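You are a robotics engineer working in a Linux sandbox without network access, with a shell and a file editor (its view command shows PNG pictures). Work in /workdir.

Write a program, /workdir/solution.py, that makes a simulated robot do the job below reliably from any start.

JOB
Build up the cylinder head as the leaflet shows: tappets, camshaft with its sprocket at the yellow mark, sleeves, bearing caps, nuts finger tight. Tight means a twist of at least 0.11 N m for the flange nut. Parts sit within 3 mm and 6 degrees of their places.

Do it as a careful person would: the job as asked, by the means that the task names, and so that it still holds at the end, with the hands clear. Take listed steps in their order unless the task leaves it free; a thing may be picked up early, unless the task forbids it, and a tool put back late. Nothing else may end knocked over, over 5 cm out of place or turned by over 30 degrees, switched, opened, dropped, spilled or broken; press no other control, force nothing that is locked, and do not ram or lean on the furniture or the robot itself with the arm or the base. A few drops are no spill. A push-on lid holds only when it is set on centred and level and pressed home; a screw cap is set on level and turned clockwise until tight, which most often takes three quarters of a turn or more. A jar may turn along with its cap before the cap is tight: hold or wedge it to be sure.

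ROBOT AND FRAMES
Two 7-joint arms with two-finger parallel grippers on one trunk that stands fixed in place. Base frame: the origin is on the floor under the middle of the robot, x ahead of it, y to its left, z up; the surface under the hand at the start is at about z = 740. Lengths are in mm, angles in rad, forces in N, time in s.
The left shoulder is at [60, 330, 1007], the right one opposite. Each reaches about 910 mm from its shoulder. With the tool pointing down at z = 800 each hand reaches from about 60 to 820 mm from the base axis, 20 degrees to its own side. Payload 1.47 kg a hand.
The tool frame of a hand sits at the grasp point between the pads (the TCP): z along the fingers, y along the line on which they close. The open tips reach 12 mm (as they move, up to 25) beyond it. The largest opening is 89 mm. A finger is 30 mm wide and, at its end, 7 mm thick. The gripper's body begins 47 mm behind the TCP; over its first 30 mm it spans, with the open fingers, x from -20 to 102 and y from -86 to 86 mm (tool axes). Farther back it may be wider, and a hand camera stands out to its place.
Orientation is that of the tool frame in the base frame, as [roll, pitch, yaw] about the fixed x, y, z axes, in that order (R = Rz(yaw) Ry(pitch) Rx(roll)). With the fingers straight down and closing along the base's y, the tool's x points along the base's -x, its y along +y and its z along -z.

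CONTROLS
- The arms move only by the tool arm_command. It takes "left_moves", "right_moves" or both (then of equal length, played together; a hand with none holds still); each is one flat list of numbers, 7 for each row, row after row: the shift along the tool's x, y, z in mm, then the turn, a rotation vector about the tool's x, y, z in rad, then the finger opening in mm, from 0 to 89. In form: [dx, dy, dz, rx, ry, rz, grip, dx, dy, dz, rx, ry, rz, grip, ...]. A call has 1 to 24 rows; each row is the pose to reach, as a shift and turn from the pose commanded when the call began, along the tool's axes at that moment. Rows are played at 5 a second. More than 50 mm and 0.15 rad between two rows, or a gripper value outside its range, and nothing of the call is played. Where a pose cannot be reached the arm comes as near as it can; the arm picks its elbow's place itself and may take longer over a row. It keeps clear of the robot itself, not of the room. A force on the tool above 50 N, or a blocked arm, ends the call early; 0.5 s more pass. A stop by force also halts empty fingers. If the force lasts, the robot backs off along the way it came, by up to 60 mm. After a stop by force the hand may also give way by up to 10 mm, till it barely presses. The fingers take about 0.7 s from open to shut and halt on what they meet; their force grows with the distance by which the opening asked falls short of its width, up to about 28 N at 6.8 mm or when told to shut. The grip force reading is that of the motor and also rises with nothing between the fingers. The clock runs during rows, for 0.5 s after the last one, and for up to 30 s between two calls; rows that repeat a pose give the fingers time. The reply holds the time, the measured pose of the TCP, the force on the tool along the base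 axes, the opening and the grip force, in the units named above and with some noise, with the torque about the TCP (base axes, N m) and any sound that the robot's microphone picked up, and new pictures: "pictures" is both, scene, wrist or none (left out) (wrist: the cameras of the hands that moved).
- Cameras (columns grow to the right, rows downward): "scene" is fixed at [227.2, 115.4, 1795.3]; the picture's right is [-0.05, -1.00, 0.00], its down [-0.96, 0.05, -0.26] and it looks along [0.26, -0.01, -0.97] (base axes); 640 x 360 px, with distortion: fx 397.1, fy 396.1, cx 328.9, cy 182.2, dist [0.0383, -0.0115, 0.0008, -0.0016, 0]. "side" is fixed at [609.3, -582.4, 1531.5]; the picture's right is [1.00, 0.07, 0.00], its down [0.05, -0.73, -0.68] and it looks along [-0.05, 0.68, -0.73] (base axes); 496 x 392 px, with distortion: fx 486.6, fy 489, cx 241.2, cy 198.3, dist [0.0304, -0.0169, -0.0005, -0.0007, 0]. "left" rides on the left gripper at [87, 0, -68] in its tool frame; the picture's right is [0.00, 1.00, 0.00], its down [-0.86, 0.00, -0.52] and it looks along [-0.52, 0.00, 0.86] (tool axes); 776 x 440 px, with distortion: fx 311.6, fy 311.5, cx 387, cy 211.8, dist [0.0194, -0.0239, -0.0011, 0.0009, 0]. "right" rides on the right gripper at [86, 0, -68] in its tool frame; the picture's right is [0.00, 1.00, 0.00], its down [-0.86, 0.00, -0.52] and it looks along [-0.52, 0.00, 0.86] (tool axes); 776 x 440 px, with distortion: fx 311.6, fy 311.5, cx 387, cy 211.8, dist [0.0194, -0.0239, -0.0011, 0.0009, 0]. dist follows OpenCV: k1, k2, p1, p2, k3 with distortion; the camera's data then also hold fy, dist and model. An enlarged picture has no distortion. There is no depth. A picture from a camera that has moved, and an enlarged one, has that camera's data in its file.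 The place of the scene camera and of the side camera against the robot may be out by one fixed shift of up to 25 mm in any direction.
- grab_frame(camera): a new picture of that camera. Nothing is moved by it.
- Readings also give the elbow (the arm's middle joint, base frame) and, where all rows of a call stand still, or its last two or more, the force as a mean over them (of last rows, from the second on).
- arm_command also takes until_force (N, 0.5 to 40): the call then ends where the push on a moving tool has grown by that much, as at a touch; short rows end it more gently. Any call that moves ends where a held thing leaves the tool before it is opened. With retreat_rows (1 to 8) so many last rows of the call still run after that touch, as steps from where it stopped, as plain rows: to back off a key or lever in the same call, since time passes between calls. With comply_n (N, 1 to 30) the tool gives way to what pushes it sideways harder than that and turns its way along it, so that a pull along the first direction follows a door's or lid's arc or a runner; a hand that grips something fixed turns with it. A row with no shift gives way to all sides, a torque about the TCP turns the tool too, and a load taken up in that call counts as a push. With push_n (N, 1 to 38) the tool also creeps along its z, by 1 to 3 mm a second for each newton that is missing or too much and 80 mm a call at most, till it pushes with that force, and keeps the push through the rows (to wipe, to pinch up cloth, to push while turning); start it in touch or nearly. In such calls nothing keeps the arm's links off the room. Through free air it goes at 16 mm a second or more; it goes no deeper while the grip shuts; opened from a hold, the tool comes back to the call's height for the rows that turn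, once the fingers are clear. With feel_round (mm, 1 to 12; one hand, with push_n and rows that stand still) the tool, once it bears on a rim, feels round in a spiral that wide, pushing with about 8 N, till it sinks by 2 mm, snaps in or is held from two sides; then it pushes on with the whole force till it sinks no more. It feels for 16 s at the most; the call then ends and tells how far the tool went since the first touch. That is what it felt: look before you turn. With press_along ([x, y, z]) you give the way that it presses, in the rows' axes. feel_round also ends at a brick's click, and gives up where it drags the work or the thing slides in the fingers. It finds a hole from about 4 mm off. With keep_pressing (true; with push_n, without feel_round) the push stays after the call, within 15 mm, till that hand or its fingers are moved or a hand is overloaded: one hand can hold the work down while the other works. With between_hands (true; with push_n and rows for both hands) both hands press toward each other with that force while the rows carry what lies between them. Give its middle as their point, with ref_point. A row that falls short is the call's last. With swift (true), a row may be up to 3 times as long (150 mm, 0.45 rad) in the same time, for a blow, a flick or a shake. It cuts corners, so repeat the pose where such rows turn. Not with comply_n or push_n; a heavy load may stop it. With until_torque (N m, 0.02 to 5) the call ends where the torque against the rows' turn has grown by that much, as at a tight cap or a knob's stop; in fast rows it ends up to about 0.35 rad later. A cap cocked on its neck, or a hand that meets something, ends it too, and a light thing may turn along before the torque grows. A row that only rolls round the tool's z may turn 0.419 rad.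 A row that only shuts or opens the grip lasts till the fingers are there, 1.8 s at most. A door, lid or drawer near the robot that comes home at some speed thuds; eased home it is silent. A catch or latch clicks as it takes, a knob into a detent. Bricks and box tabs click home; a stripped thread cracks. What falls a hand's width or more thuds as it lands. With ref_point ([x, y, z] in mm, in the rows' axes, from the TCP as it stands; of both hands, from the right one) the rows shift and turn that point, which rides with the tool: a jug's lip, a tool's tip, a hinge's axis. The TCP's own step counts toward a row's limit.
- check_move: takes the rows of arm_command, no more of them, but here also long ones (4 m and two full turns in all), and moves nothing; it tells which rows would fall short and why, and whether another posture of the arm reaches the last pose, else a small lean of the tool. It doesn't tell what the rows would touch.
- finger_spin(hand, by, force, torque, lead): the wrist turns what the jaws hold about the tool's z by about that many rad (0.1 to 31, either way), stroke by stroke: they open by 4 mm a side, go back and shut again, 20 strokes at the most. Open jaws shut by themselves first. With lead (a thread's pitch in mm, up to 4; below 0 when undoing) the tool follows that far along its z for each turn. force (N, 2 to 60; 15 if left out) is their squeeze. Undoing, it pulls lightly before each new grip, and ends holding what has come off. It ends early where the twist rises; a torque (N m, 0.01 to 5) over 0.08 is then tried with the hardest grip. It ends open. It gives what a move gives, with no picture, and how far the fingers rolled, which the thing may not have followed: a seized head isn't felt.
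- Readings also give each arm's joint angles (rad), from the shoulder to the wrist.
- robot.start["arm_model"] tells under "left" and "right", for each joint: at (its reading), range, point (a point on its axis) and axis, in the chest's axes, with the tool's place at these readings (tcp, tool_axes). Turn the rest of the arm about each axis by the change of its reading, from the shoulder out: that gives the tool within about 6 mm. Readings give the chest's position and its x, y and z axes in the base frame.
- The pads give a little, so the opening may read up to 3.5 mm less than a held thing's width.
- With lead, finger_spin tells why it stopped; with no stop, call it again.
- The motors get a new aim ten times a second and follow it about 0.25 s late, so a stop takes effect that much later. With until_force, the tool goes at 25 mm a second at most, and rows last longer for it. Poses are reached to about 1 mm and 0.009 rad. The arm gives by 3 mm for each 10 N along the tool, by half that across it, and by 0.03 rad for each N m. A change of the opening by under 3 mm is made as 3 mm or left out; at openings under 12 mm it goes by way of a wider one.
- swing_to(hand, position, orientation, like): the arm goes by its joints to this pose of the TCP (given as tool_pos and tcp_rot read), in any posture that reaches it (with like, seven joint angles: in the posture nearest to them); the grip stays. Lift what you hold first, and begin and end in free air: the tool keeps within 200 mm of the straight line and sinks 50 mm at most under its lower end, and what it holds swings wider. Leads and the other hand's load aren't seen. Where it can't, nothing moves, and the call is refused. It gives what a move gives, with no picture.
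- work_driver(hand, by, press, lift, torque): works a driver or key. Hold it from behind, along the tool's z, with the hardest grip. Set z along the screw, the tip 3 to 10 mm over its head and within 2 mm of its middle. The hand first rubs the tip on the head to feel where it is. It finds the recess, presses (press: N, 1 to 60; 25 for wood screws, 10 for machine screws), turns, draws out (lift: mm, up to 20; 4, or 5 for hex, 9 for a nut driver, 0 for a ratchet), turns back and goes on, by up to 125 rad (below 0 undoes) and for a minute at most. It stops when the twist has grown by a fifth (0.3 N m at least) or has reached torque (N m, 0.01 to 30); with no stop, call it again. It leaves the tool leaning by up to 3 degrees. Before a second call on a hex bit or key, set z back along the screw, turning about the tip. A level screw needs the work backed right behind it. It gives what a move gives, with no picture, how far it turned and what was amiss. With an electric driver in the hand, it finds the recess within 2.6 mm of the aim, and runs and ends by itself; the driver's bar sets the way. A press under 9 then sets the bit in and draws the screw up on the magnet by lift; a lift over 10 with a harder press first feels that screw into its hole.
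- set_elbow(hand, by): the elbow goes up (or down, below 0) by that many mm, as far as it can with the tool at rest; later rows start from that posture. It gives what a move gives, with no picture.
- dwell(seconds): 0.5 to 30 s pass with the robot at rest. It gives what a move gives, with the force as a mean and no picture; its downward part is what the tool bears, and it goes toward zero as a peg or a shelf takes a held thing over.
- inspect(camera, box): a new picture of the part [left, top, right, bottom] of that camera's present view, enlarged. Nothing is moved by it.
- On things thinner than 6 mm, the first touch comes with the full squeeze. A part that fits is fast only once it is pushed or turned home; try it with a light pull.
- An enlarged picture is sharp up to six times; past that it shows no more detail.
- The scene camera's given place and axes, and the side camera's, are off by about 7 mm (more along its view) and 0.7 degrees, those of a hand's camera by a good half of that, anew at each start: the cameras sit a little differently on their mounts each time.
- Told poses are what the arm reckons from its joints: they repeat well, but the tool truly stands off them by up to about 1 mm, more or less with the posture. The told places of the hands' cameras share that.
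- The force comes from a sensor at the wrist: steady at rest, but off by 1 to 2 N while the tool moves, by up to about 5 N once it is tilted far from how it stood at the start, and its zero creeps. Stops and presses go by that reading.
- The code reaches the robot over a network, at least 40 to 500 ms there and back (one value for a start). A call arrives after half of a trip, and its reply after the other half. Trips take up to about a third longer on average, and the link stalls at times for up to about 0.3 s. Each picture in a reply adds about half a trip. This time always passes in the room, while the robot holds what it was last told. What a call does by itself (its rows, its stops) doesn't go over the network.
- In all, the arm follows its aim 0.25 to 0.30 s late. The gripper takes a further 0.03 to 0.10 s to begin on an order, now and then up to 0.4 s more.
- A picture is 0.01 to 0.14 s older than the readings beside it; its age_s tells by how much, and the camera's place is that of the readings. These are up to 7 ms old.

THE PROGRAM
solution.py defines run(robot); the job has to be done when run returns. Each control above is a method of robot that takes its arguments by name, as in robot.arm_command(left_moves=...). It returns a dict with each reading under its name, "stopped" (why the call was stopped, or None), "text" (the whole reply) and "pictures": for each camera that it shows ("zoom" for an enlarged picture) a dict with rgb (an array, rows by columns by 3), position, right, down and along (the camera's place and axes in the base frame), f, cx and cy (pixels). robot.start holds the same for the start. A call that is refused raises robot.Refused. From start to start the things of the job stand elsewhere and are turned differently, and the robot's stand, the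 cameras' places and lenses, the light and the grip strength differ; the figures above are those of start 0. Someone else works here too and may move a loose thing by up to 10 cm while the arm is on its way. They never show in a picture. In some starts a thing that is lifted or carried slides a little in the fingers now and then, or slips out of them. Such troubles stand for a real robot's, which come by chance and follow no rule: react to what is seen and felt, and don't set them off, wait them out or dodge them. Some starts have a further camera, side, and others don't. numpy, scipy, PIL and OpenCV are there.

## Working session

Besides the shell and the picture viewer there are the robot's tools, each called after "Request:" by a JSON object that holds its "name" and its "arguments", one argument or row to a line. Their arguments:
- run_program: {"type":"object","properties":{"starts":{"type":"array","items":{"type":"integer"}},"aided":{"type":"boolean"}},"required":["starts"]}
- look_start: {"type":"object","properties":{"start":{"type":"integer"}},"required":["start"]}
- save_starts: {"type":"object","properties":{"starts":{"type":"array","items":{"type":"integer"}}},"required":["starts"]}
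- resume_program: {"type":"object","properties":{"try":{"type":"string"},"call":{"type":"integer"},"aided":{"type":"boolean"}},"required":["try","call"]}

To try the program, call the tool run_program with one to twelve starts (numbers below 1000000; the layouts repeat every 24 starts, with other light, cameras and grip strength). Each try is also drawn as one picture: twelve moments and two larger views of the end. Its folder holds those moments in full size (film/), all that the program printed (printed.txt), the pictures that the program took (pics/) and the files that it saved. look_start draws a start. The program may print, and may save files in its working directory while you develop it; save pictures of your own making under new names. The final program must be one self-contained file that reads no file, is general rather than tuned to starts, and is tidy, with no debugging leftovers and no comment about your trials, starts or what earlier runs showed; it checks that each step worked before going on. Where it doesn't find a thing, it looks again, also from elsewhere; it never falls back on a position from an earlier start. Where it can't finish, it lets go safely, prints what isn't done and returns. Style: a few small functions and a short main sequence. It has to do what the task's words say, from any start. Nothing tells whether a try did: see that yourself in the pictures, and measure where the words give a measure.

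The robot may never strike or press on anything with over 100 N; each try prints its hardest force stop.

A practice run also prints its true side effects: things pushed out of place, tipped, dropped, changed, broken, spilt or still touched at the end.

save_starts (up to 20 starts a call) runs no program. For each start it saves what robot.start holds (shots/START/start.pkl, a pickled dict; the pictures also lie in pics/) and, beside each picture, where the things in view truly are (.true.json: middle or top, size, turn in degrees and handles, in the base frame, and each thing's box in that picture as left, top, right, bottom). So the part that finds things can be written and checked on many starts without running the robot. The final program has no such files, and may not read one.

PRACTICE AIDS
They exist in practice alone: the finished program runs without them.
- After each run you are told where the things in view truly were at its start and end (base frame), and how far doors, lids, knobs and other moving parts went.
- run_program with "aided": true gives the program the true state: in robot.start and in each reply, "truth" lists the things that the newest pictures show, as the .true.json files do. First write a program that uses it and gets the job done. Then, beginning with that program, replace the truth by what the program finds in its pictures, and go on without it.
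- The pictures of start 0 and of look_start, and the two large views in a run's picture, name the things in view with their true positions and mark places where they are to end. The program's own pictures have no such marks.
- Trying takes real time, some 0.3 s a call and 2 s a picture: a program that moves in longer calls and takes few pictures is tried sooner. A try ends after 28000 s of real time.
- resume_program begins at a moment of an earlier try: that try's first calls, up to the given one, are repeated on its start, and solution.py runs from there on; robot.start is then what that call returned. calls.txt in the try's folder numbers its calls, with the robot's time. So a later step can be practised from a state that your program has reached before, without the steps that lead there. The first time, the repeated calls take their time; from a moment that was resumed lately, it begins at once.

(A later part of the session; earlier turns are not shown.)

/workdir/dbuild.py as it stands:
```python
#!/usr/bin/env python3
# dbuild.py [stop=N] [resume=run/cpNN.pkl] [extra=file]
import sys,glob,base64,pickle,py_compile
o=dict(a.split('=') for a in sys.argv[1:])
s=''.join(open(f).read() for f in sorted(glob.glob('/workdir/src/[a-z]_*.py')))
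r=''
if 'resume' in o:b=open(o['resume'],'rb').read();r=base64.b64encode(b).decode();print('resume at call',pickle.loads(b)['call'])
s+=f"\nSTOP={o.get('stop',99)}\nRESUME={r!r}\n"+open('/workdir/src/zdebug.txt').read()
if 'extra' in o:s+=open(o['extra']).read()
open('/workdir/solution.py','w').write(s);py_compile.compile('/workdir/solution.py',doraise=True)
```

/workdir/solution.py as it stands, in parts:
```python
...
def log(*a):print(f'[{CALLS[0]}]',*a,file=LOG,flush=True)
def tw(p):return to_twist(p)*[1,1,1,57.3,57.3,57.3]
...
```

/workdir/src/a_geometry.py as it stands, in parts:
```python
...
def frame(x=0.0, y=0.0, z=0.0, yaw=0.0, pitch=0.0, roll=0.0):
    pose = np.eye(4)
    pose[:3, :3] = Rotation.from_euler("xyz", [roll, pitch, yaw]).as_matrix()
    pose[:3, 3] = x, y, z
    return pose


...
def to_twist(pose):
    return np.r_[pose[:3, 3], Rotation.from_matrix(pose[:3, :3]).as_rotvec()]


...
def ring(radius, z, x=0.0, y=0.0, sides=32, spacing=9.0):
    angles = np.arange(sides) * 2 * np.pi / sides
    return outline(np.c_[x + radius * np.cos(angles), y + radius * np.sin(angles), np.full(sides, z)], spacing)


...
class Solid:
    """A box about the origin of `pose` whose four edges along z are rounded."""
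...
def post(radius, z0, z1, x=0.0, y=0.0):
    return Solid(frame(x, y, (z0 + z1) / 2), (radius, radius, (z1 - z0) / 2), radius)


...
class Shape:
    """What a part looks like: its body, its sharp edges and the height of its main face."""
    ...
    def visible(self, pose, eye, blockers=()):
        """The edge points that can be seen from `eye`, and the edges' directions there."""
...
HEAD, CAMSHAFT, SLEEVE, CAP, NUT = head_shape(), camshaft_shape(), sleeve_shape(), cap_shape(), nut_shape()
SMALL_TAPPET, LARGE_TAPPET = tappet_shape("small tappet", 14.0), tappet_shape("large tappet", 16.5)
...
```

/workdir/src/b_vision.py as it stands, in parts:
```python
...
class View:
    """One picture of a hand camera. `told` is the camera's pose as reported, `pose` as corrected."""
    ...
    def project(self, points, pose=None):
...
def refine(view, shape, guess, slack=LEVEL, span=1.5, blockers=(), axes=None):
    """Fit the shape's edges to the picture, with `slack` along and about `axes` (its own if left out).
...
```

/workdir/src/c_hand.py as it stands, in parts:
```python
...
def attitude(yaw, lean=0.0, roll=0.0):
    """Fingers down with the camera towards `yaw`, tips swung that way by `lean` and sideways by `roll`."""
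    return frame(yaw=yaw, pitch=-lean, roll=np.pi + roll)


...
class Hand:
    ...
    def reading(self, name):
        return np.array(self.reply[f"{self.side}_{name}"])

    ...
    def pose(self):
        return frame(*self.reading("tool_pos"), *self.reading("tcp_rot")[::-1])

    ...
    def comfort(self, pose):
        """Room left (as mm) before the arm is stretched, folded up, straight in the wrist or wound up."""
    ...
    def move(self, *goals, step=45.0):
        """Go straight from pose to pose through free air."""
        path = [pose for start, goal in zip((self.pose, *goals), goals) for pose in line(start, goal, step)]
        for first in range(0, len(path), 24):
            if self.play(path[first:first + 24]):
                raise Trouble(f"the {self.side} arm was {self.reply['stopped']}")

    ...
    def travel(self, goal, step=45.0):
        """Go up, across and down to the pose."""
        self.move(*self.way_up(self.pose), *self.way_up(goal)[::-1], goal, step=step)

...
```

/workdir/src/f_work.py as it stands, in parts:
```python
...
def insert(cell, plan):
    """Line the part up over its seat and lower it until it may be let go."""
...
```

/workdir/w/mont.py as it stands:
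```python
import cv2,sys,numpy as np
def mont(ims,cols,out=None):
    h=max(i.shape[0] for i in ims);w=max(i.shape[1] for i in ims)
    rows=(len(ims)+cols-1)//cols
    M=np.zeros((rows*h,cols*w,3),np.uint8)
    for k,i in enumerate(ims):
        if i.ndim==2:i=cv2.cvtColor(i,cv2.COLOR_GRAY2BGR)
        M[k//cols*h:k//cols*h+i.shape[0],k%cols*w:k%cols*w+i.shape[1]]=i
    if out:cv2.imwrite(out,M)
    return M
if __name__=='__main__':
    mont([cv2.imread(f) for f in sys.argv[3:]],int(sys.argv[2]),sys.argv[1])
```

View /workdir/w/a.png

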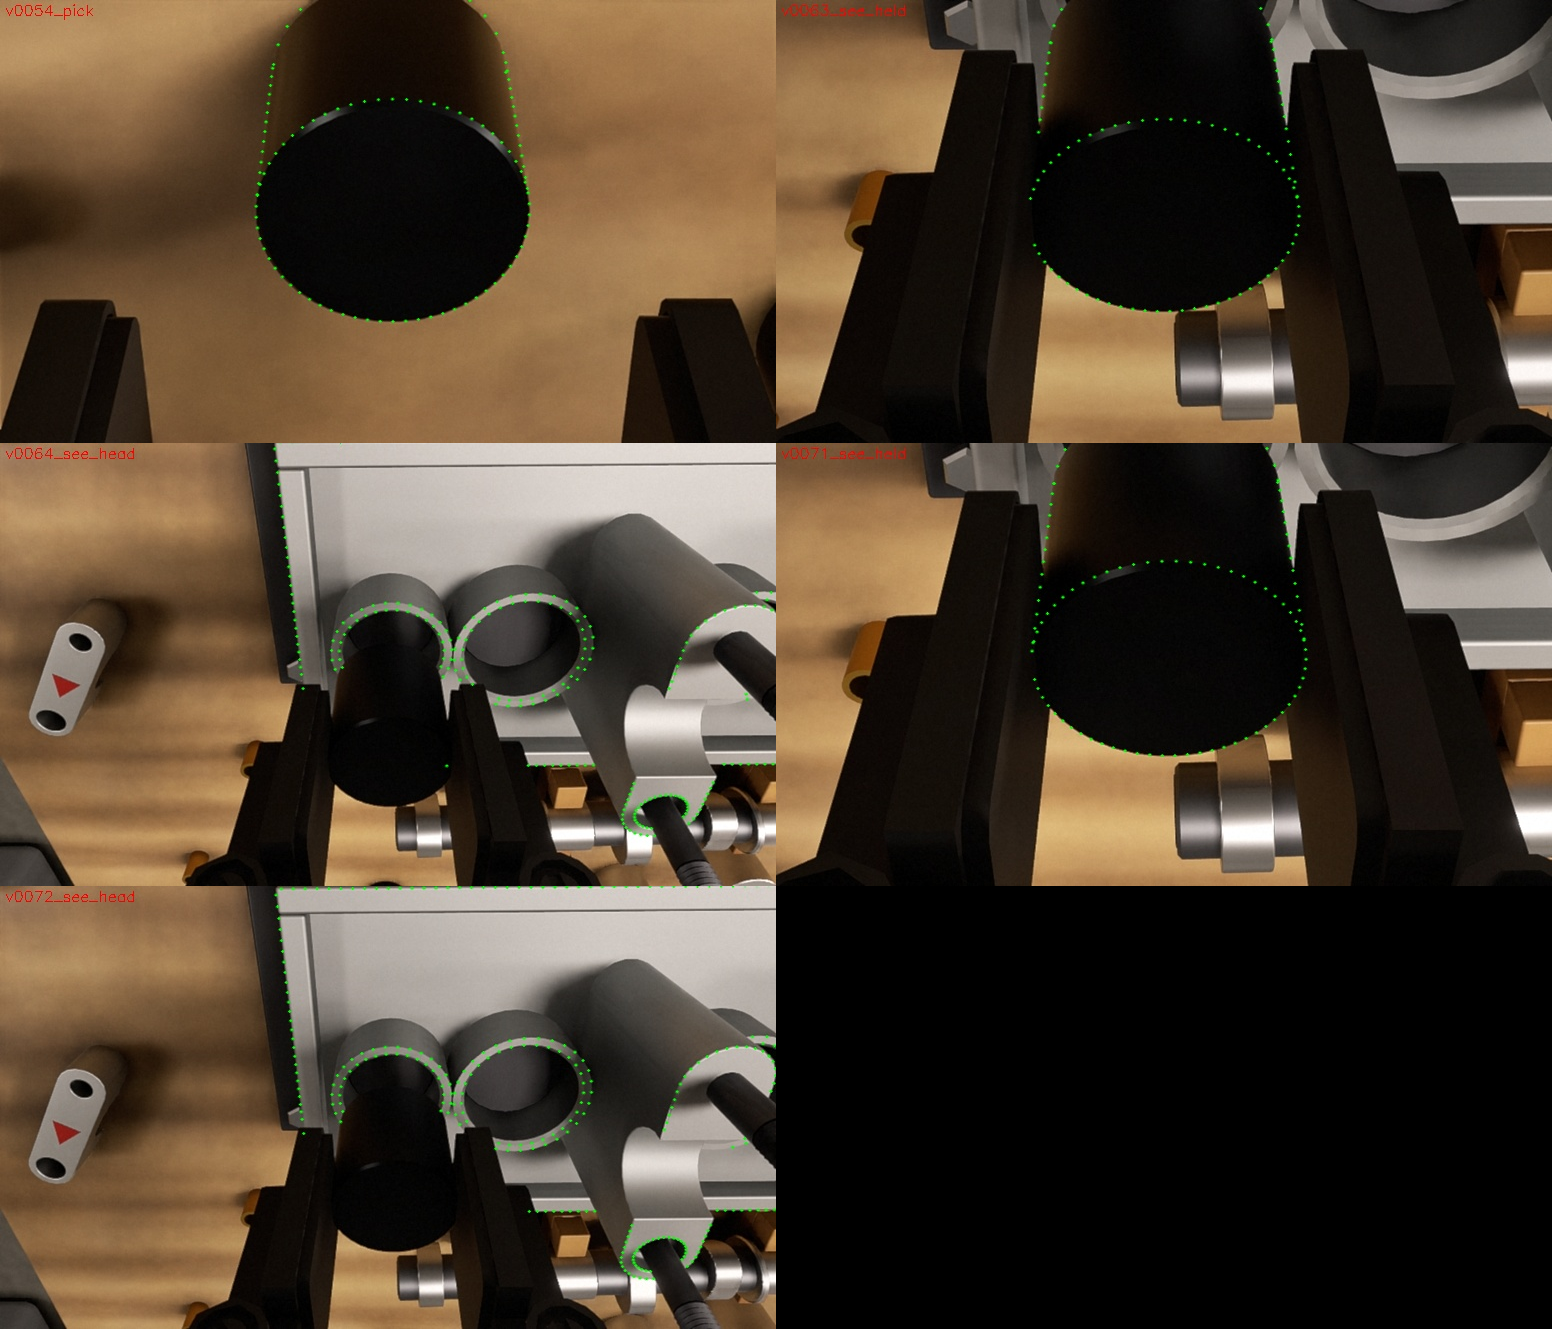

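```bash
cd /workdir && cat > w/x1.py <<'E'
def experiment(cell):
    r=ROBOT[0];h=cell.hands[0]
    h.travel(frame(600,250,930)@attitude(0,.1))
    def row(*d,n=1,**o):
        h.reply=r.arm_command(left_moves=[*d,*[0]*(6-len(d)),89]*n,**o);log('row',d,h.reading('tool_pos'),h.reading('tcp_rot'),h.reading('joint angles'))
    for i in range(4):row(0)
    for i in range(3):h.reply=r.dwell(seconds=1);log('dwell',h.reading('tool_pos'))
    for i in range(10):row(.2)
    for i in range(10):row(-.2)
    for i in range(6):row(0,.3)
    for i in range(3):row(0,0,-10);row(0,0,10)
    log(h.reply['text'])
    for lean in(0,.4):
      p=frame(700,200,930)@attitude(-.2,lean);h.move(p)
      goals=[frame(d,-d*.2)@p for d in np.arange(40,200,7)]
      t=r.check_move(left_moves=[float(v) for g in goals for v in(*to_twist(inv(h.pose)@g),89)])['text'];log(t);log([(i+1,int(h.comfort(g))) for i,g in enumerate(goals)])
    for c in(8,4,0,-3):
      g=min([frame(d,-d*.2)@p for d in np.arange(40,200,.5)],key=lambda g:abs(h.comfort(g)-c));h.move(g);log(c,tw(inv(g)@h.pose),h.reading('joint angles'))
E
./dbuild.py resume=runs/010_start0/cp00.pkl extra=w/x1.py; sed -n 66,72p runs/010_start0/calls.txt
```

```text
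resume at call 50
66 112.4 s arm_command
67 113.5 s arm_command
68 114.5 s arm_command
69 116.6 s arm_command
70 117.9 s arm_command
71 117.9 s inspect
72 118.2 s inspect
```

Request:
{"name": "resume_program", "arguments": {
  "try": "010_start0",
  "call": 50,
  "aided": true
}}

```text
start 0: the program ran to its end; ended at 128 s after 48 calls; force stops 0; side effects: none; picture: runs/011_start0/film.png
truly, at the start (base frame, mm): small tappet middle [468.0, 260.0, 754.0], turned 34.0 degrees; large tappet middle [439.0, 50.0, 754.0], turned 5.0 degrees; large tappet middle [467.0, -10.0, 754.0], turned -71.0 degrees; small tappet middle [419.0, 204.0, 754.0], turned -128.0 degrees; small tappet middle [472.0, 105.0, 754.0], turned -176.0 degrees; large tappet middle [500.0, -145.0, 754.0], turned -95.0 degrees; camshaft middle [544.0, 51.0, 774.0], turned -87.0 degrees; dowel sleeve middle [457.0, 325.0, 748.0], turned -48.0 degrees; bearing cap middle [615.0, 351.0, 750.0], turned -121.0 degrees; dowel sleeve middle [555.0, 277.0, 748.0], turned 46.0 degrees; bearing cap middle [747.0, 364.0, 750.0], turned 74.0 degrees; flange nut middle [615.0, -173.0, 746.0], turned 3.0 degrees; flange nut middle [611.0, -133.0, 746.0], turned -50.0 degrees; flange nut middle [670.0, -209.0, 746.0], turned -29.0 degrees; flange nut middle [590.0, -211.0, 746.0], turned 65.0 degrees; camshaft rest middle [542.0, 67.0, 757.0], turned -87.0 degrees
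truly, at the end (base frame, mm): small tappet middle [468.0, 260.0, 754.0], turned 34.0 degrees; large tappet middle [439.0, 50.0, 754.0], turned 5.0 degrees; large tappet middle [467.0, -10.0, 754.0], turned -71.0 degrees; small tappet middle [419.0, 204.0, 754.0], turned -128.0 degrees; small tappet middle [472.0, 105.0, 754.0], turned -176.0 degrees; large tappet middle [500.0, -145.0, 754.0], turned -95.0 degrees; camshaft middle [544.0, 51.0, 774.0], turned -87.0 degrees; dowel sleeve middle [457.0, 325.0, 748.0], turned -48.0 degrees; bearing cap middle [615.0, 351.0, 750.0], turned -121.0 degrees; dowel sleeve middle [555.0, 277.0, 748.0], turned 46.0 degrees; bearing cap middle [747.0, 364.0, 750.0], turned 74.0 degrees; flange nut middle [615.0, -173.0, 746.0], turned 3.0 degrees; flange nut middle [611.0, -133.0, 746.0], turned -50.0 degrees; flange nut middle [670.0, -209.0, 746.0], turned -29.0 degrees; flange nut middle [590.0, -211.0, 746.0], turned 65.0 degrees; leaflet middle [888.0, 5.0, 873.0], turned -97.0 degrees
```

```bash
cd /workdir && cut -c1-700 runs/011_start0/log.txt
```

```text
[52] row (0,) [600.  250.7 929.7] [ 3.14 -0.1   0.  ] [-0.11  0.22  0.28  1.91 -0.09  0.92  0.22]
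[53] row (0,) [600.  250.7 929.6] [ 3.14 -0.1   0.  ] [-0.11  0.22  0.28  1.91 -0.09  0.92  0.22]
[54] row (0,) [600.  250.7 929.6] [ 3.14 -0.1   0.  ] [-0.11  0.22  0.28  1.91 -0.09  0.92  0.22]
[55] row (0,) [600.  250.7 929.6] [ 3.14 -0.1   0.  ] [-0.11  0.22  0.28  1.91 -0.09  0.92  0.22]
[56] dwell [600.  250.7 929.6]
[57] dwell [600.  250.7 929.6]
[58] dwell [600.  250.7 929.6]
[59] row (0.2,) [600.  250.7 929.6] [ 3.14 -0.1   0.  ] [-0.11  0.22  0.28  1.91 -0.09  0.92  0.22]
[60] row (0.2,) [600.  250.7 929.6] [ 3.14 -0.1   0.  ] [-0.11  0.22  0.28  1.91 -0.09  0.92  0.22]
[61] row (0.2,) [600.8 250.8 929.5] [ 3.14 -0.1   0.  ] [-0.11  0.23  0.28  1.91 -0.09  0.92  0.22]
[62] row (0.2,) [600.7 250.8 929.5] [ 3.14 -0.1   0.  ] [-0.11  0.23  0.28  1.91 -0.09  0.92  0.22]
[63] row (0.2,) [600.8 250.8 929.5] [ 3.14 -0.1   0.  ] [-0.11  0.23  0.28  1.91 -0.09  0.92  0.22]
[64] row (0.2,) [600.8 250.8 929.5] [ 3.14 -0.1   0.  ] [-0.11  0.23  0.28  1.91 -0.09  0.92  0.22]
[65] row (0.2,) [600.8 250.8 929.5] [ 3.14 -0.1   0.  ] [-0.11  0.23  0.28  1.91 -0.09  0.92  0.22]
[66] row (0.2,) [602.1 250.5 929.6] [ 3.14 -0.1   0.  ] [-0.11  0.23  0.28  1.9  -0.1   0.92  0.22]
[67] row (0.2,) [602.  250.6 929.5] [ 3.14 -0.1   0.  ] [-0.11  0.23  0.28  1.9  -0.1   0.92  0.22]
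[68] row (0.2,) [602.  250.6 929.5] [ 3.14 -0.1   0.  ] [-0.11  0.23  0.28  1.9  -0.1   0.92  0.22]
[69] row (-0.2,) [602.  250.6 929.5] [ 3.14 -0.1   0.  ] [-0.11  0.23  0.28  1.9  -0.1   0.92  0.22]
[70] row (-0.2,) [602.  250.6 929.5] [ 3.14 -0.1   0.  ] [-0.11  0.23  0.28  1.9  -0.1   0.92  0.22]
[71] row (-0.2,) [602.  250.6 929.5] [ 3.14 -0.1   0.  ] [-0.11  0.23  0.28  1.9  -0.1   0.92  0.22]
[72] row (-0.2,) [602.  250.6 929.5] [ 3.14 -0.1   0.  ] [-0.11  0.23  0.28  1.9  -0.1   0.92  0.22]
[73] row (-0.2,) [600.8 250.7 929.4] [ 3.14 -0.1   0.  ] [-0.11  0.23  0.28  1.91 -0.09  0.92  0.22]
[74] row (-0.2,) [600.9 250.7 929.5] [ 3.14 -0.1   0.  ] [-0.11  0.23  0.28  1.91 -0.09  0.92  0.22]
[75] row (-0.2,) [600.8 250.7 929.5] [ 3.14 -0.1   0.  ] [-0.11  0.23  0.28  1.91 -0.09  0.92  0.22]
[76] row (-0.2,) [600.8 250.7 929.5] [ 3.14 -0.1   0.  ] [-0.11  0.23  0.28  1.91 -0.09  0.92  0.22]
[77] row (-0.2,) [600.8 250.7 929.5] [ 3.14 -0.1   0.  ] [-0.11  0.23  0.28  1.91 -0.09  0.92  0.22]
[78] row (-0.2,) [600.  250.5 929.6] [ 3.14 -0.1   0.  ] [-0.11  0.22  0.28  1.91 -0.09  0.92  0.22]
[79] row (0, 0.3) [600.  250.6 929.7] [ 3.14 -0.1   0.  ] [-0.11  0.22  0.28  1.91 -0.09  0.92  0.22]
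[80] row (0, 0.3) [600.  250.5 929.7] [ 3.14 -0.1   0.  ] [-0.11  0.22  0.28  1.91 -0.09  0.92  0.22]
[81] row (0, 0.3) [600.  250.5 929.6] [ 3.14 -0.1   0.  ] [-0.11  0.22  0.28  1.91 -0.09  0.92  0.22]
[82] row (0, 0.3) [599.9 249.4 929.5] [ 3.14 -0.1   0.  ] [-0.11  0.22  0.28  1.91 -0.09  0.92  0.22]
[83] row (0, 0.3) [599.9 249.5 929.4] [ 3.14 -0.1   0.  ] [-0.11  0.22  0.28  1.91 -0.09  0.92  0.22]
[84] row (0, 0.3) [599.9 249.6 929.4] [ 3.14 -0.1   0.  ] [-0.11  0.22  0.28  1.91 -0.09  0.92  0.22]
[85] row (0, 0, -10) [599.6 248.5 940. ] [ 3.14 -0.1   0.  ] [-0.11  0.21  0.28  1.9  -0.09  0.95  0.22]
[86] row (0, 0, 10) [600.1 249.2 929.7] [ 3.14 -0.1   0.01] [-0.11  0.22  0.28  1.91 -0.09  0.92  0.22]
[87] row (0, 0, -10) [599.5 248.8 940.2] [ 3.14 -0.1   0.  ] [-0.11  0.21  0.28  1.9  -0.09  0.95  0.22]
[88] row (0, 0, 10) [599.9 248.8 929.7] [ 3.14 -0.1   0.  ] [-0.11  0.23  0.28  1.91 -0.09  0.92  0.22]
[89] row (0, 0, -10) [599.1 248.9 939.5] [ 3.14 -0.1   0.  ] [-0.11  0.21  0.28  1.9  -0.09  0.94  0.22]
[90] row (0, 0, 10) [599.9 249.  929.8] [ 3.14 -0.1   0.  ] [-0.11  0.22  0.28  1.91 -0.09  0.92  0.22]
[90] time_s: 121.4
left_tool_pos: [599.9, 249.0, 929.8]
left_tcp_rot: [3.138, -0.1, 0.003]
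left_wrist_force: [-0.4, 0.1, -0.2]
left_torque: [-0.02, -0.07, -0.01]
left_finger_gap: 88.8
left_finger_force: 0.2
left_joint angles: [-0.106, 0.223, 0.279, 1.909, -0.093, 0.922, 0.22]
left_elbow: [175.0, 327.9, 1282.0]
right_tool_pos: [644.2, -149.8, 977.8]
right_tcp_rot: [-3.136, -0.541, -0.005]
right_wrist_force: [0.2, 0.2, -0.3]
right_torque: [-0.04, 0.0, -0.02]
right_finger_gap: 88.8
right_finger_force: 0.1
right_joint angles: [-1.812, -0.314, 2.089, 2.018, 0.197, 0.456, 0.222]
right_elbow: [131.8, -229.0, 1277.9]
left joints allow a turn about the tool's z of: [3.84, -2.793]
chest position: [0.0, -0.0, 1006.9]
chest axes: [[1.0, 0.0, 0.0], [0.0, 1.0, 0.0], [0.0, 0.0, 1.0]]
[92] left hand would fall short: row 3, 4, 5, 6, 7, 8, 9, 10, 11, 12, 13, 14, 15, 16, 17, 18, 19, 20, 21, 22, 23 (row 3: the arm is stretched; short by 5.0 mm and 0.0 rad; no clear posture reaches the last pose from here)
[92] [(1, 3), (2, -3), (3, -10), (4, -17), (5, -24), (6, -31), (7, -38), (8, -45), (9, -52), (10, -58), (11, -65), (12, -72), (13, -79), (14, -86), (15, -93), (16, -100), (17, -107), (18, -114), (19, -121), (20, -128), (21, -135), (22, -142), (23, -149)]
[94] left hand would fall short: row 17, 18, 19, 20, 21, 22, 23 (row 17: the arm is stretched; short by 5.0 mm and 0.0 rad; no clear posture reaches the last pose from here)
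[94] [(1, 45), (2, 46), (3, 48), (4, 50), (5, 52), (6, 54), (7, 56), (8, 53), (9, 46), (10, 39), (11, 32), (12, 25), (13, 18), (14, 11), (15, 4), (16, -2), (17, -9), (18, -16), (19, -23), (20, -30), (21, -37), (22, -44), (23, -51)]
[95] 8 [ 0.39 -0.26 -0.27 -0.31 -0.23 -0.16] [ 0.1   1.01  0.24  0.77 -0.23  0.98  0.08]
[96] 4 [-0.44 -0.37  0.58  0.3   0.4   0.05] [ 0.11  1.02  0.23  0.75 -0.24  0.98  0.08]
[97] 0 [ 0.41  0.16 -0.37 -0.31  0.   -0.16] [ 0.12  1.09  0.24  0.63 -0.23  1.04  0.07]
[98] -3 [ 0.08 -0.26  0.47  0.18 -0.11  0.05] [ 0.14  1.16  0.23  0.5  -0.23  1.1   0.06]
```

```bash
cd /workdir
cat > w/x2.py <<'E'
def experiment(cell):
    r=ROBOT[0];h=cell.hands[0]
    def row(*d,n=1,g=19,**o):
        h.reply=r.arm_command(left_moves=[float(v) for k in range(1,n+1) for v in[*(np.array(d)*k),*[0]*(6-len(d)),g]],**o);log('row',d,n,h.reading('tool_pos'),tw(attitude(.027)@h.pose)[3:],'F',h.reading('wrist_force'),h.reading('torque'))
    row(0,0,2.5,n=8,until_force=6);log(h.reply['text'][:900])
    for i in range(14):row(0,0,1.2)
    row(0,g=35);row(0,0,-10,n=4,g=35);r.inspect(camera='left',box=[250,120,520,273])
E
./dbuild.py resume=runs/010_start0/cp00.pkl extra=w/x2.py
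```

```text
resume at call 50
```

Request:
{"name": "resume_program", "arguments": {
  "try": "010_start0",
  "call": 68,
  "aided": true
}}

```text
start 0: the program ran to its end; ended at 132 s after 18 calls; force stops 0; side effects: none; picture: runs/012_start0/film.png
truly, at the start (base frame, mm): small tappet middle [468.0, 260.0, 754.0], turned 34.0 degrees; large tappet middle [439.0, 50.0, 754.0], turned 5.0 degrees; large tappet middle [467.0, -10.0, 754.0], turned -71.0 degrees; small tappet middle [419.0, 204.0, 754.0], turned -128.0 degrees; small tappet middle [472.0, 105.0, 754.0], turned -176.0 degrees; large tappet middle [500.0, -145.0, 754.0], turned -95.0 degrees; camshaft middle [544.0, 51.0, 774.0], turned -87.0 degrees; dowel sleeve middle [457.0, 325.0, 748.0], turned -48.0 degrees; bearing cap middle [615.0, 351.0, 750.0], turned -121.0 degrees; dowel sleeve middle [555.0, 277.0, 748.0], turned 46.0 degrees; bearing cap middle [747.0, 364.0, 750.0], turned 74.0 degrees; flange nut middle [615.0, -173.0, 746.0], turned 3.0 degrees; flange nut middle [611.0, -133.0, 746.0], turned -50.0 degrees; flange nut middle [670.0, -209.0, 746.0], turned -29.0 degrees; flange nut middle [590.0, -211.0, 746.0], turned 65.0 degrees; camshaft rest middle [542.0, 67.0, 757.0], turned -87.0 degrees
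truly, at the end (base frame, mm): small tappet middle [674.0, 208.0, 815.0], turned 36.0 degrees; large tappet middle [439.0, 50.0, 754.0], turned 5.0 degrees; large tappet middle [467.0, -10.0, 754.0], turned -71.0 degrees; small tappet middle [419.0, 204.0, 754.0], turned -128.0 degrees; small tappet middle [472.0, 105.0, 754.0], turned -176.0 degrees; large tappet middle [500.0, -145.0, 754.0], turned -95.0 degrees; camshaft middle [544.0, 51.0, 774.0], turned -87.0 degrees; dowel sleeve middle [457.0, 325.0, 748.0], turned -48.0 degrees; bearing cap middle [615.0, 351.0, 750.0], turned -121.0 degrees; dowel sleeve middle [555.0, 277.0, 748.0], turned 46.0 degrees; bearing cap middle [747.0, 364.0, 750.0], turned 74.0 degrees; flange nut middle [615.0, -173.0, 746.0], turned 3.0 degrees; flange nut middle [611.0, -133.0, 746.0], turned -50.0 degrees; flange nut middle [670.0, -209.0, 746.0], turned -29.0 degrees; flange nut middle [590.0, -211.0, 746.0], turned 65.0 degrees; camshaft rest middle [542.0, 67.0, 757.0], turned -87.0 degrees
```

```bash
cd /workdir && cut -c1-600 runs/012_start0/log.txt; ls runs/012_start0/pics
```

```text
[51] row (0, 0, 2.5) 8 [674.4 209.1 855.6] [-0.21  0.52 -0.17] F [-0.7  0.1 -0.5] [-0.02 -0.04  0.  ]
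[51] time_s: 116.6
left_tool_pos: [674.4, 209.1, 855.6]
left_tcp_rot: [3.138, -0.009, 0.03]
left_wrist_force: [-0.7, 0.1, -0.5]
left_torque: [-0.02, -0.04, 0.0]
left_finger_gap: 28.1
left_finger_force: 27.7
left_joint angles: [-0.012, 0.646, 0.271, 1.485, -0.188, 1.026, 0.333]
left_elbow: [277.0, 318.1, 1211.0]
right_tool_pos: [300.0, -400.2, 1119.3]
right_tcp_rot: [-3.141, -0.003, 0.0]
right_wrist_force: [-0.2, 0.1, 0.0]
right_torque: [-0.02, -0.02, 0.01]
right_finger_gap: 88.8
right_finger_force: 0.1
right_joint angles: [-0.283, -0.747, -0.002, 2.227, 0.0, 1.658, -0.284]
right_elbow: [-94.0, -285.0, 1258.0]
left joints allow a turn about the tool's z of: [3.665, -2.967]
chest position: [0.0, -0.0, 1006.9]
chest axes: [[1.0, 0.0, 0.0], [0.0, 1.0, 0.0], [0.0, 0.0, 1.0]]
stopped in row 7 (left hand): the force on the tool changed by as much as was asked; the commanded pose now lies on the row'
[52] row (0, 0, 1.2) 1 [674.4 209.1 855.7] [-0.2   0.63 -0.17] F [-1.6  0.1  1.7] [ 0.01 -0.04  0.  ]
[53] row (0, 0, 1.2) 1 [674.1 209.1 855.4] [-0.2   0.63 -0.17] F [-2.5  0.4  3.4] [ 0.   -0.04  0.  ]
[54] row (0, 0, 1.2) 1 [673.5 209.5 851.2] [-0.21  0.52 -0.17] F [-0.7 -0.4 -0.3] [ 0.05 -0.08 -0.02]
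[55] row (0, 0, 1.2) 1 [674.  209.4 850.7] [-0.21  0.29 -0.17] F [-0.5 -0.1 -0.5] [-0.02 -0.03  0.  ]
[56] row (0, 0, 1.2) 1 [673.8 209.4 849.4] [-0.21  0.29 -0.17] F [-0.4  0.  -0.8] [-0.01 -0.03 -0.01]
[57] row (0, 0, 1.2) 1 [673.8 209.4 848.4] [-0.21  0.29 -0.17] F [-0.3 -0.3 -0.7] [ 0.03 -0.01  0.  ]
[58] row (0, 0, 1.2) 1 [674.1 208.8 847. ] [-0.09  0.4  -0.29] F [-0.6  0.5 -0.3] [ 0.05 -0.05  0.01]
[59] row (0, 0, 1.2) 1 [674.  208.9 845.7] [-0.09  0.4  -0.17] F [-0.6 -0.1 -0.5] [ 0.05 -0.07  0.01]
[60] row (0, 0, 1.2) 1 [673.9 209.1 844.5] [-0.21  0.29 -0.17] F [-0.4 -0.1 -0.6] [ 0.03 -0.05  0.  ]
[61] row (0, 0, 1.2) 1 [673.8 209.1 844.2] [-0.21  0.4  -0.17] F [-0.4 -0.3 -0.6] [ 0.03 -0.06  0.  ]
[62] row (0, 0, 1.2) 1 [673.7 208.9 842.9] [-0.21  0.29 -0.17] F [-0.4  0.  -0.7] [-0.02 -0.05  0.01]
[63] row (0, 0, 1.2) 1 [674.  208.9 842.6] [-0.09  0.29 -0.17] F [-1.   0.1  1.5] [ 0.   -0.01  0.02]
[64] row (0, 0, 1.2) 1 [674.  208.8 842.6] [-0.09  0.29 -0.17] F [-1.7  0.1  3.6] [0.05 0.03 0.01]
[65] row (0, 0, 1.2) 1 [674.  208.8 842.6] [ 0.03  0.29 -0.17] F [-2.4  0.4  5. ] [0.07 0.07 0.01]
[66] row (0,) 1 [673.9 208.9 842.5] [-0.09  0.29 -0.17] F [-0.4 -0.2 -0.1] [ 0.02 -0.06  0.  ]
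[67] row (0, 0, -10) 4 [673.9 209.1 878.9] [-0.21  0.29 -0.17] F [-0.4  0.1 -0.1] [-0.01 -0.04  0.  ]
109_zoom.json
109_zoom.png
```

```bash
cd /workdir
cat > w/vv.py <<'E'
import sys,time,pickle,glob;sys.path.insert(0,'w')
for f in sorted(glob.glob('src/[a-z]_*.py')):exec(open(f).read())
from mont import mont
np.set_printoptions(precision=2,suppress=True,linewidth=170)
SH={s.name:s for s in(SMALL_TAPPET,LARGE_TAPPET,SLEEVE,CAP,NUT,CAMSHAFT,HEAD)}
def tw(p):return to_twist(p)*[1,1,1,57.3,57.3,57.3]
def load(f):
    d=pickle.load(open(f,'rb'));d['pic']['rgb']=cv2.imdecode(d['png'],1);d['view']=View(d['pic'],d['corr'],[Solid(*s) for s in d['fingers']]);d['blockers']=[Solid(*s) for s in d['blockers']];d['shape']=SH[d['shape']];return d
def draw(d,shape,pose,gamma=.6,k=1,col=(0,255,0)):
    v=d['view'];im=(255*(d['pic']['rgb'][:,:,::-1]/255.)**gamma).astype(np.uint8);im=cv2.resize(im,None,fx=k,fy=k,interpolation=cv2.INTER_CUBIC)
    for u in v.project(shape.visible(pose,v.eye,v.fingers+d['blockers'])[0]):
        u=(u+.5)*k-.5
        if abs(u).max()<4000:cv2.circle(im,(int(u[0]*16),int(u[1]*16)),14,col,-1,cv2.LINE_AA,4)
    return im
E
cat > w/t7.py <<'E'
exec(open('w/vv.py').read())
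def tap(r,c):
    body=post(r,c,28-c)
    return Shape('t',[body,post(r-c,0,28)],np.vstack([ring(r-c,28,sides=64),ring(r,28-c,sides=64),ring(r,c,sides=64)]),28,[body])
for f in['v0054_pick','v0063_see_held','v0071_see_held','v0079_see_held']:
    d=load(f'runs/010_start0/{f}.pkl')
    for r,c in[(14,0),(14,.5),(14,.8),(14,1),(13.9,.6)]:
        sh=tap(r,c);p=d['guess']
        for span in(3,1):p,s=refine(d['view'],sh,p,np.array([4,4,4,0,0,0]),span)
        print(f,r,c,(p-d['guess'])[:3,3],round(s,2))
d=load('runs/010_start0/v0054_pick.pkl');sh=tap(14,.7);p,s=refine(d['view'],sh,d['pose']);a=draw(d,sh,p,.5,2)[:,400:1200]
d=load('runs/010_start0/v0063_see_held.pkl');p,s=refine(d['view'],sh,d['pose']);b=draw(d,sh,p,.5,2)[:,400:1200]
mont([a,b],2,'w/a.png')
E
python3 w/t7.py
```

```text
v0054_pick 14 0 [-0.14  0.07 -0.24] 0.9
v0054_pick 14 0.5 [-0.24  0.08  0.19] 0.78
v0054_pick 14 0.8 [-0.09  0.06  0.65] 0.68
v0054_pick 14 1 [-0.1   0.06  0.83] 0.66
v0054_pick 13.9 0.6 [ 0.44 -0.02  1.2 ] 0.77
v0063_see_held 14 0 [-1.26  0.62 -0.94] 0.56
v0063_see_held 14 0.5 [-0.98  0.65 -0.26] 0.58
v0063_see_held 14 0.8 [-0.92  0.66  0.06] 0.53
v0063_see_held 14 1 [-0.8   0.66  0.34] 0.51
v0063_see_held 13.9 0.6 [-0.43  0.67  0.34] 0.52
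v0071_see_held 14 0 [ 0.33 -0.13  0.51] 0.59
v0071_see_held 14 0.5 [ 0.45 -0.12  1.1 ] 0.57
v0071_see_held 14 0.8 [ 0.55 -0.12  1.46] 0.54
v0071_see_held 14 1 [ 0.52 -0.13  1.63] 0.49
v0071_see_held 13.9 0.6 [ 1.16 -0.09  1.82] 0.54
v0079_see_held 14 0 [-0.26  0.06  0.36] 0.57
v0079_see_held 14 0.5 [-0.11  0.08  0.96] 0.57
v0079_see_held 14 0.8 [0.01 0.08 1.34] 0.5
v0079_see_held 14 1 [-0.04  0.07  1.51] 0.48
v0079_see_held 13.9 0.6 [0.57 0.11 1.67] 0.55
```

View /workdir/w/a.png

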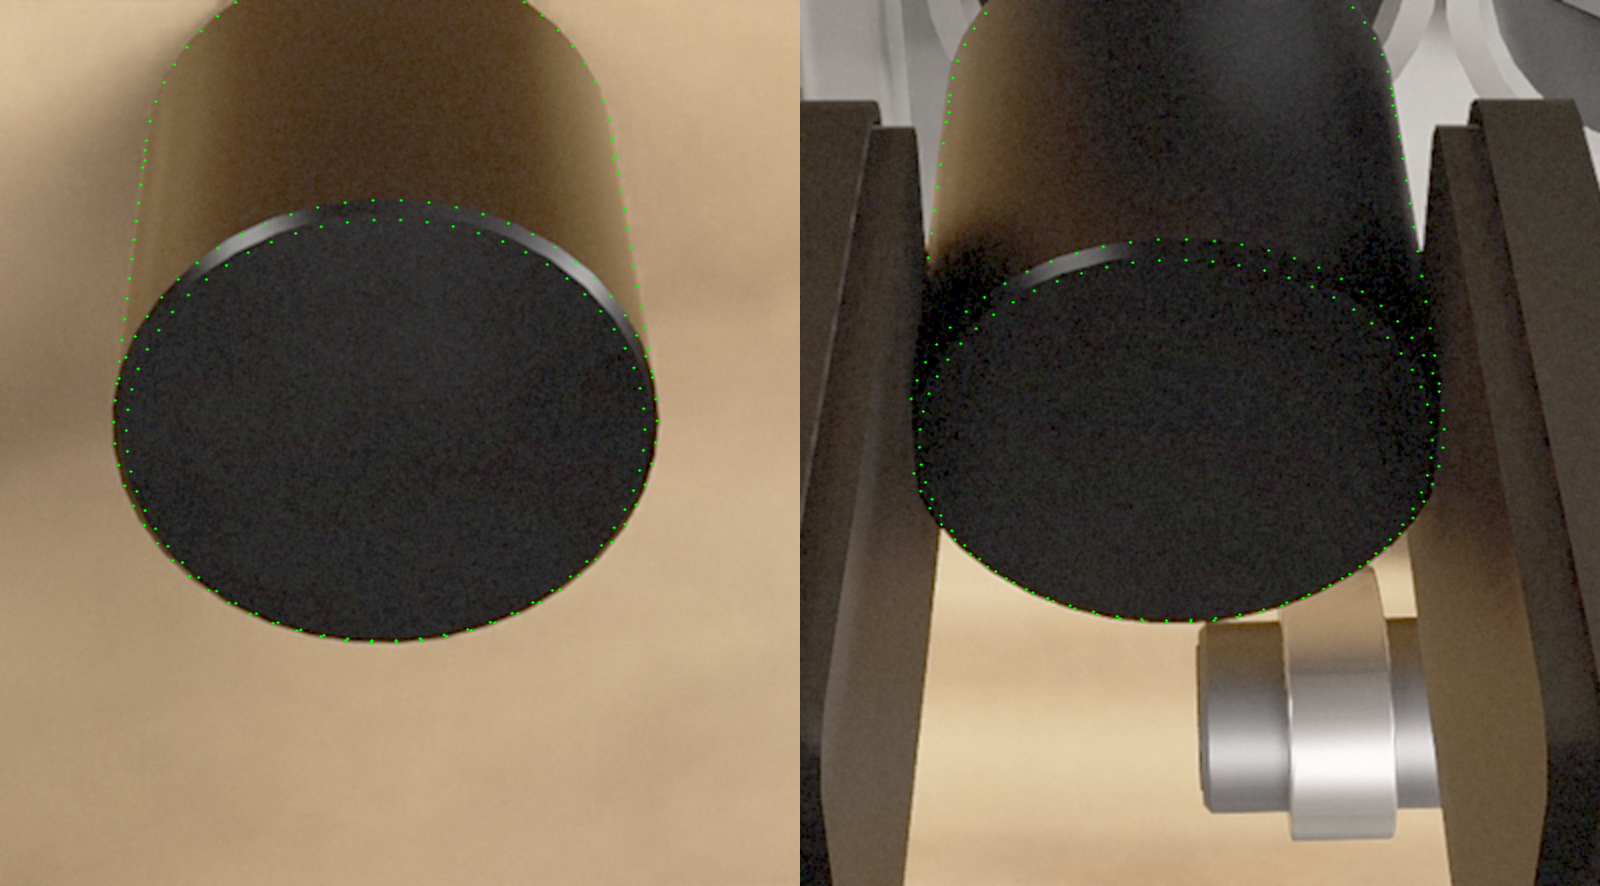

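```bash
cd /workdir && ls && wc -l src/*
```

```text
__pycache__
build.sh
dbuild.py
pics
runs
shots
solution.py
src
start0
w
  259 src/a_geometry.py
  145 src/b_vision.py
  185 src/c_hand.py
  139 src/d_parts.py
   16 src/dbg_gather.py
   22 src/dbg_survey.py
  138 src/e_plan.py
   98 src/f_work.py
   27 src/g_main.py
   94 src/zdebug.txt
 1123 total
```

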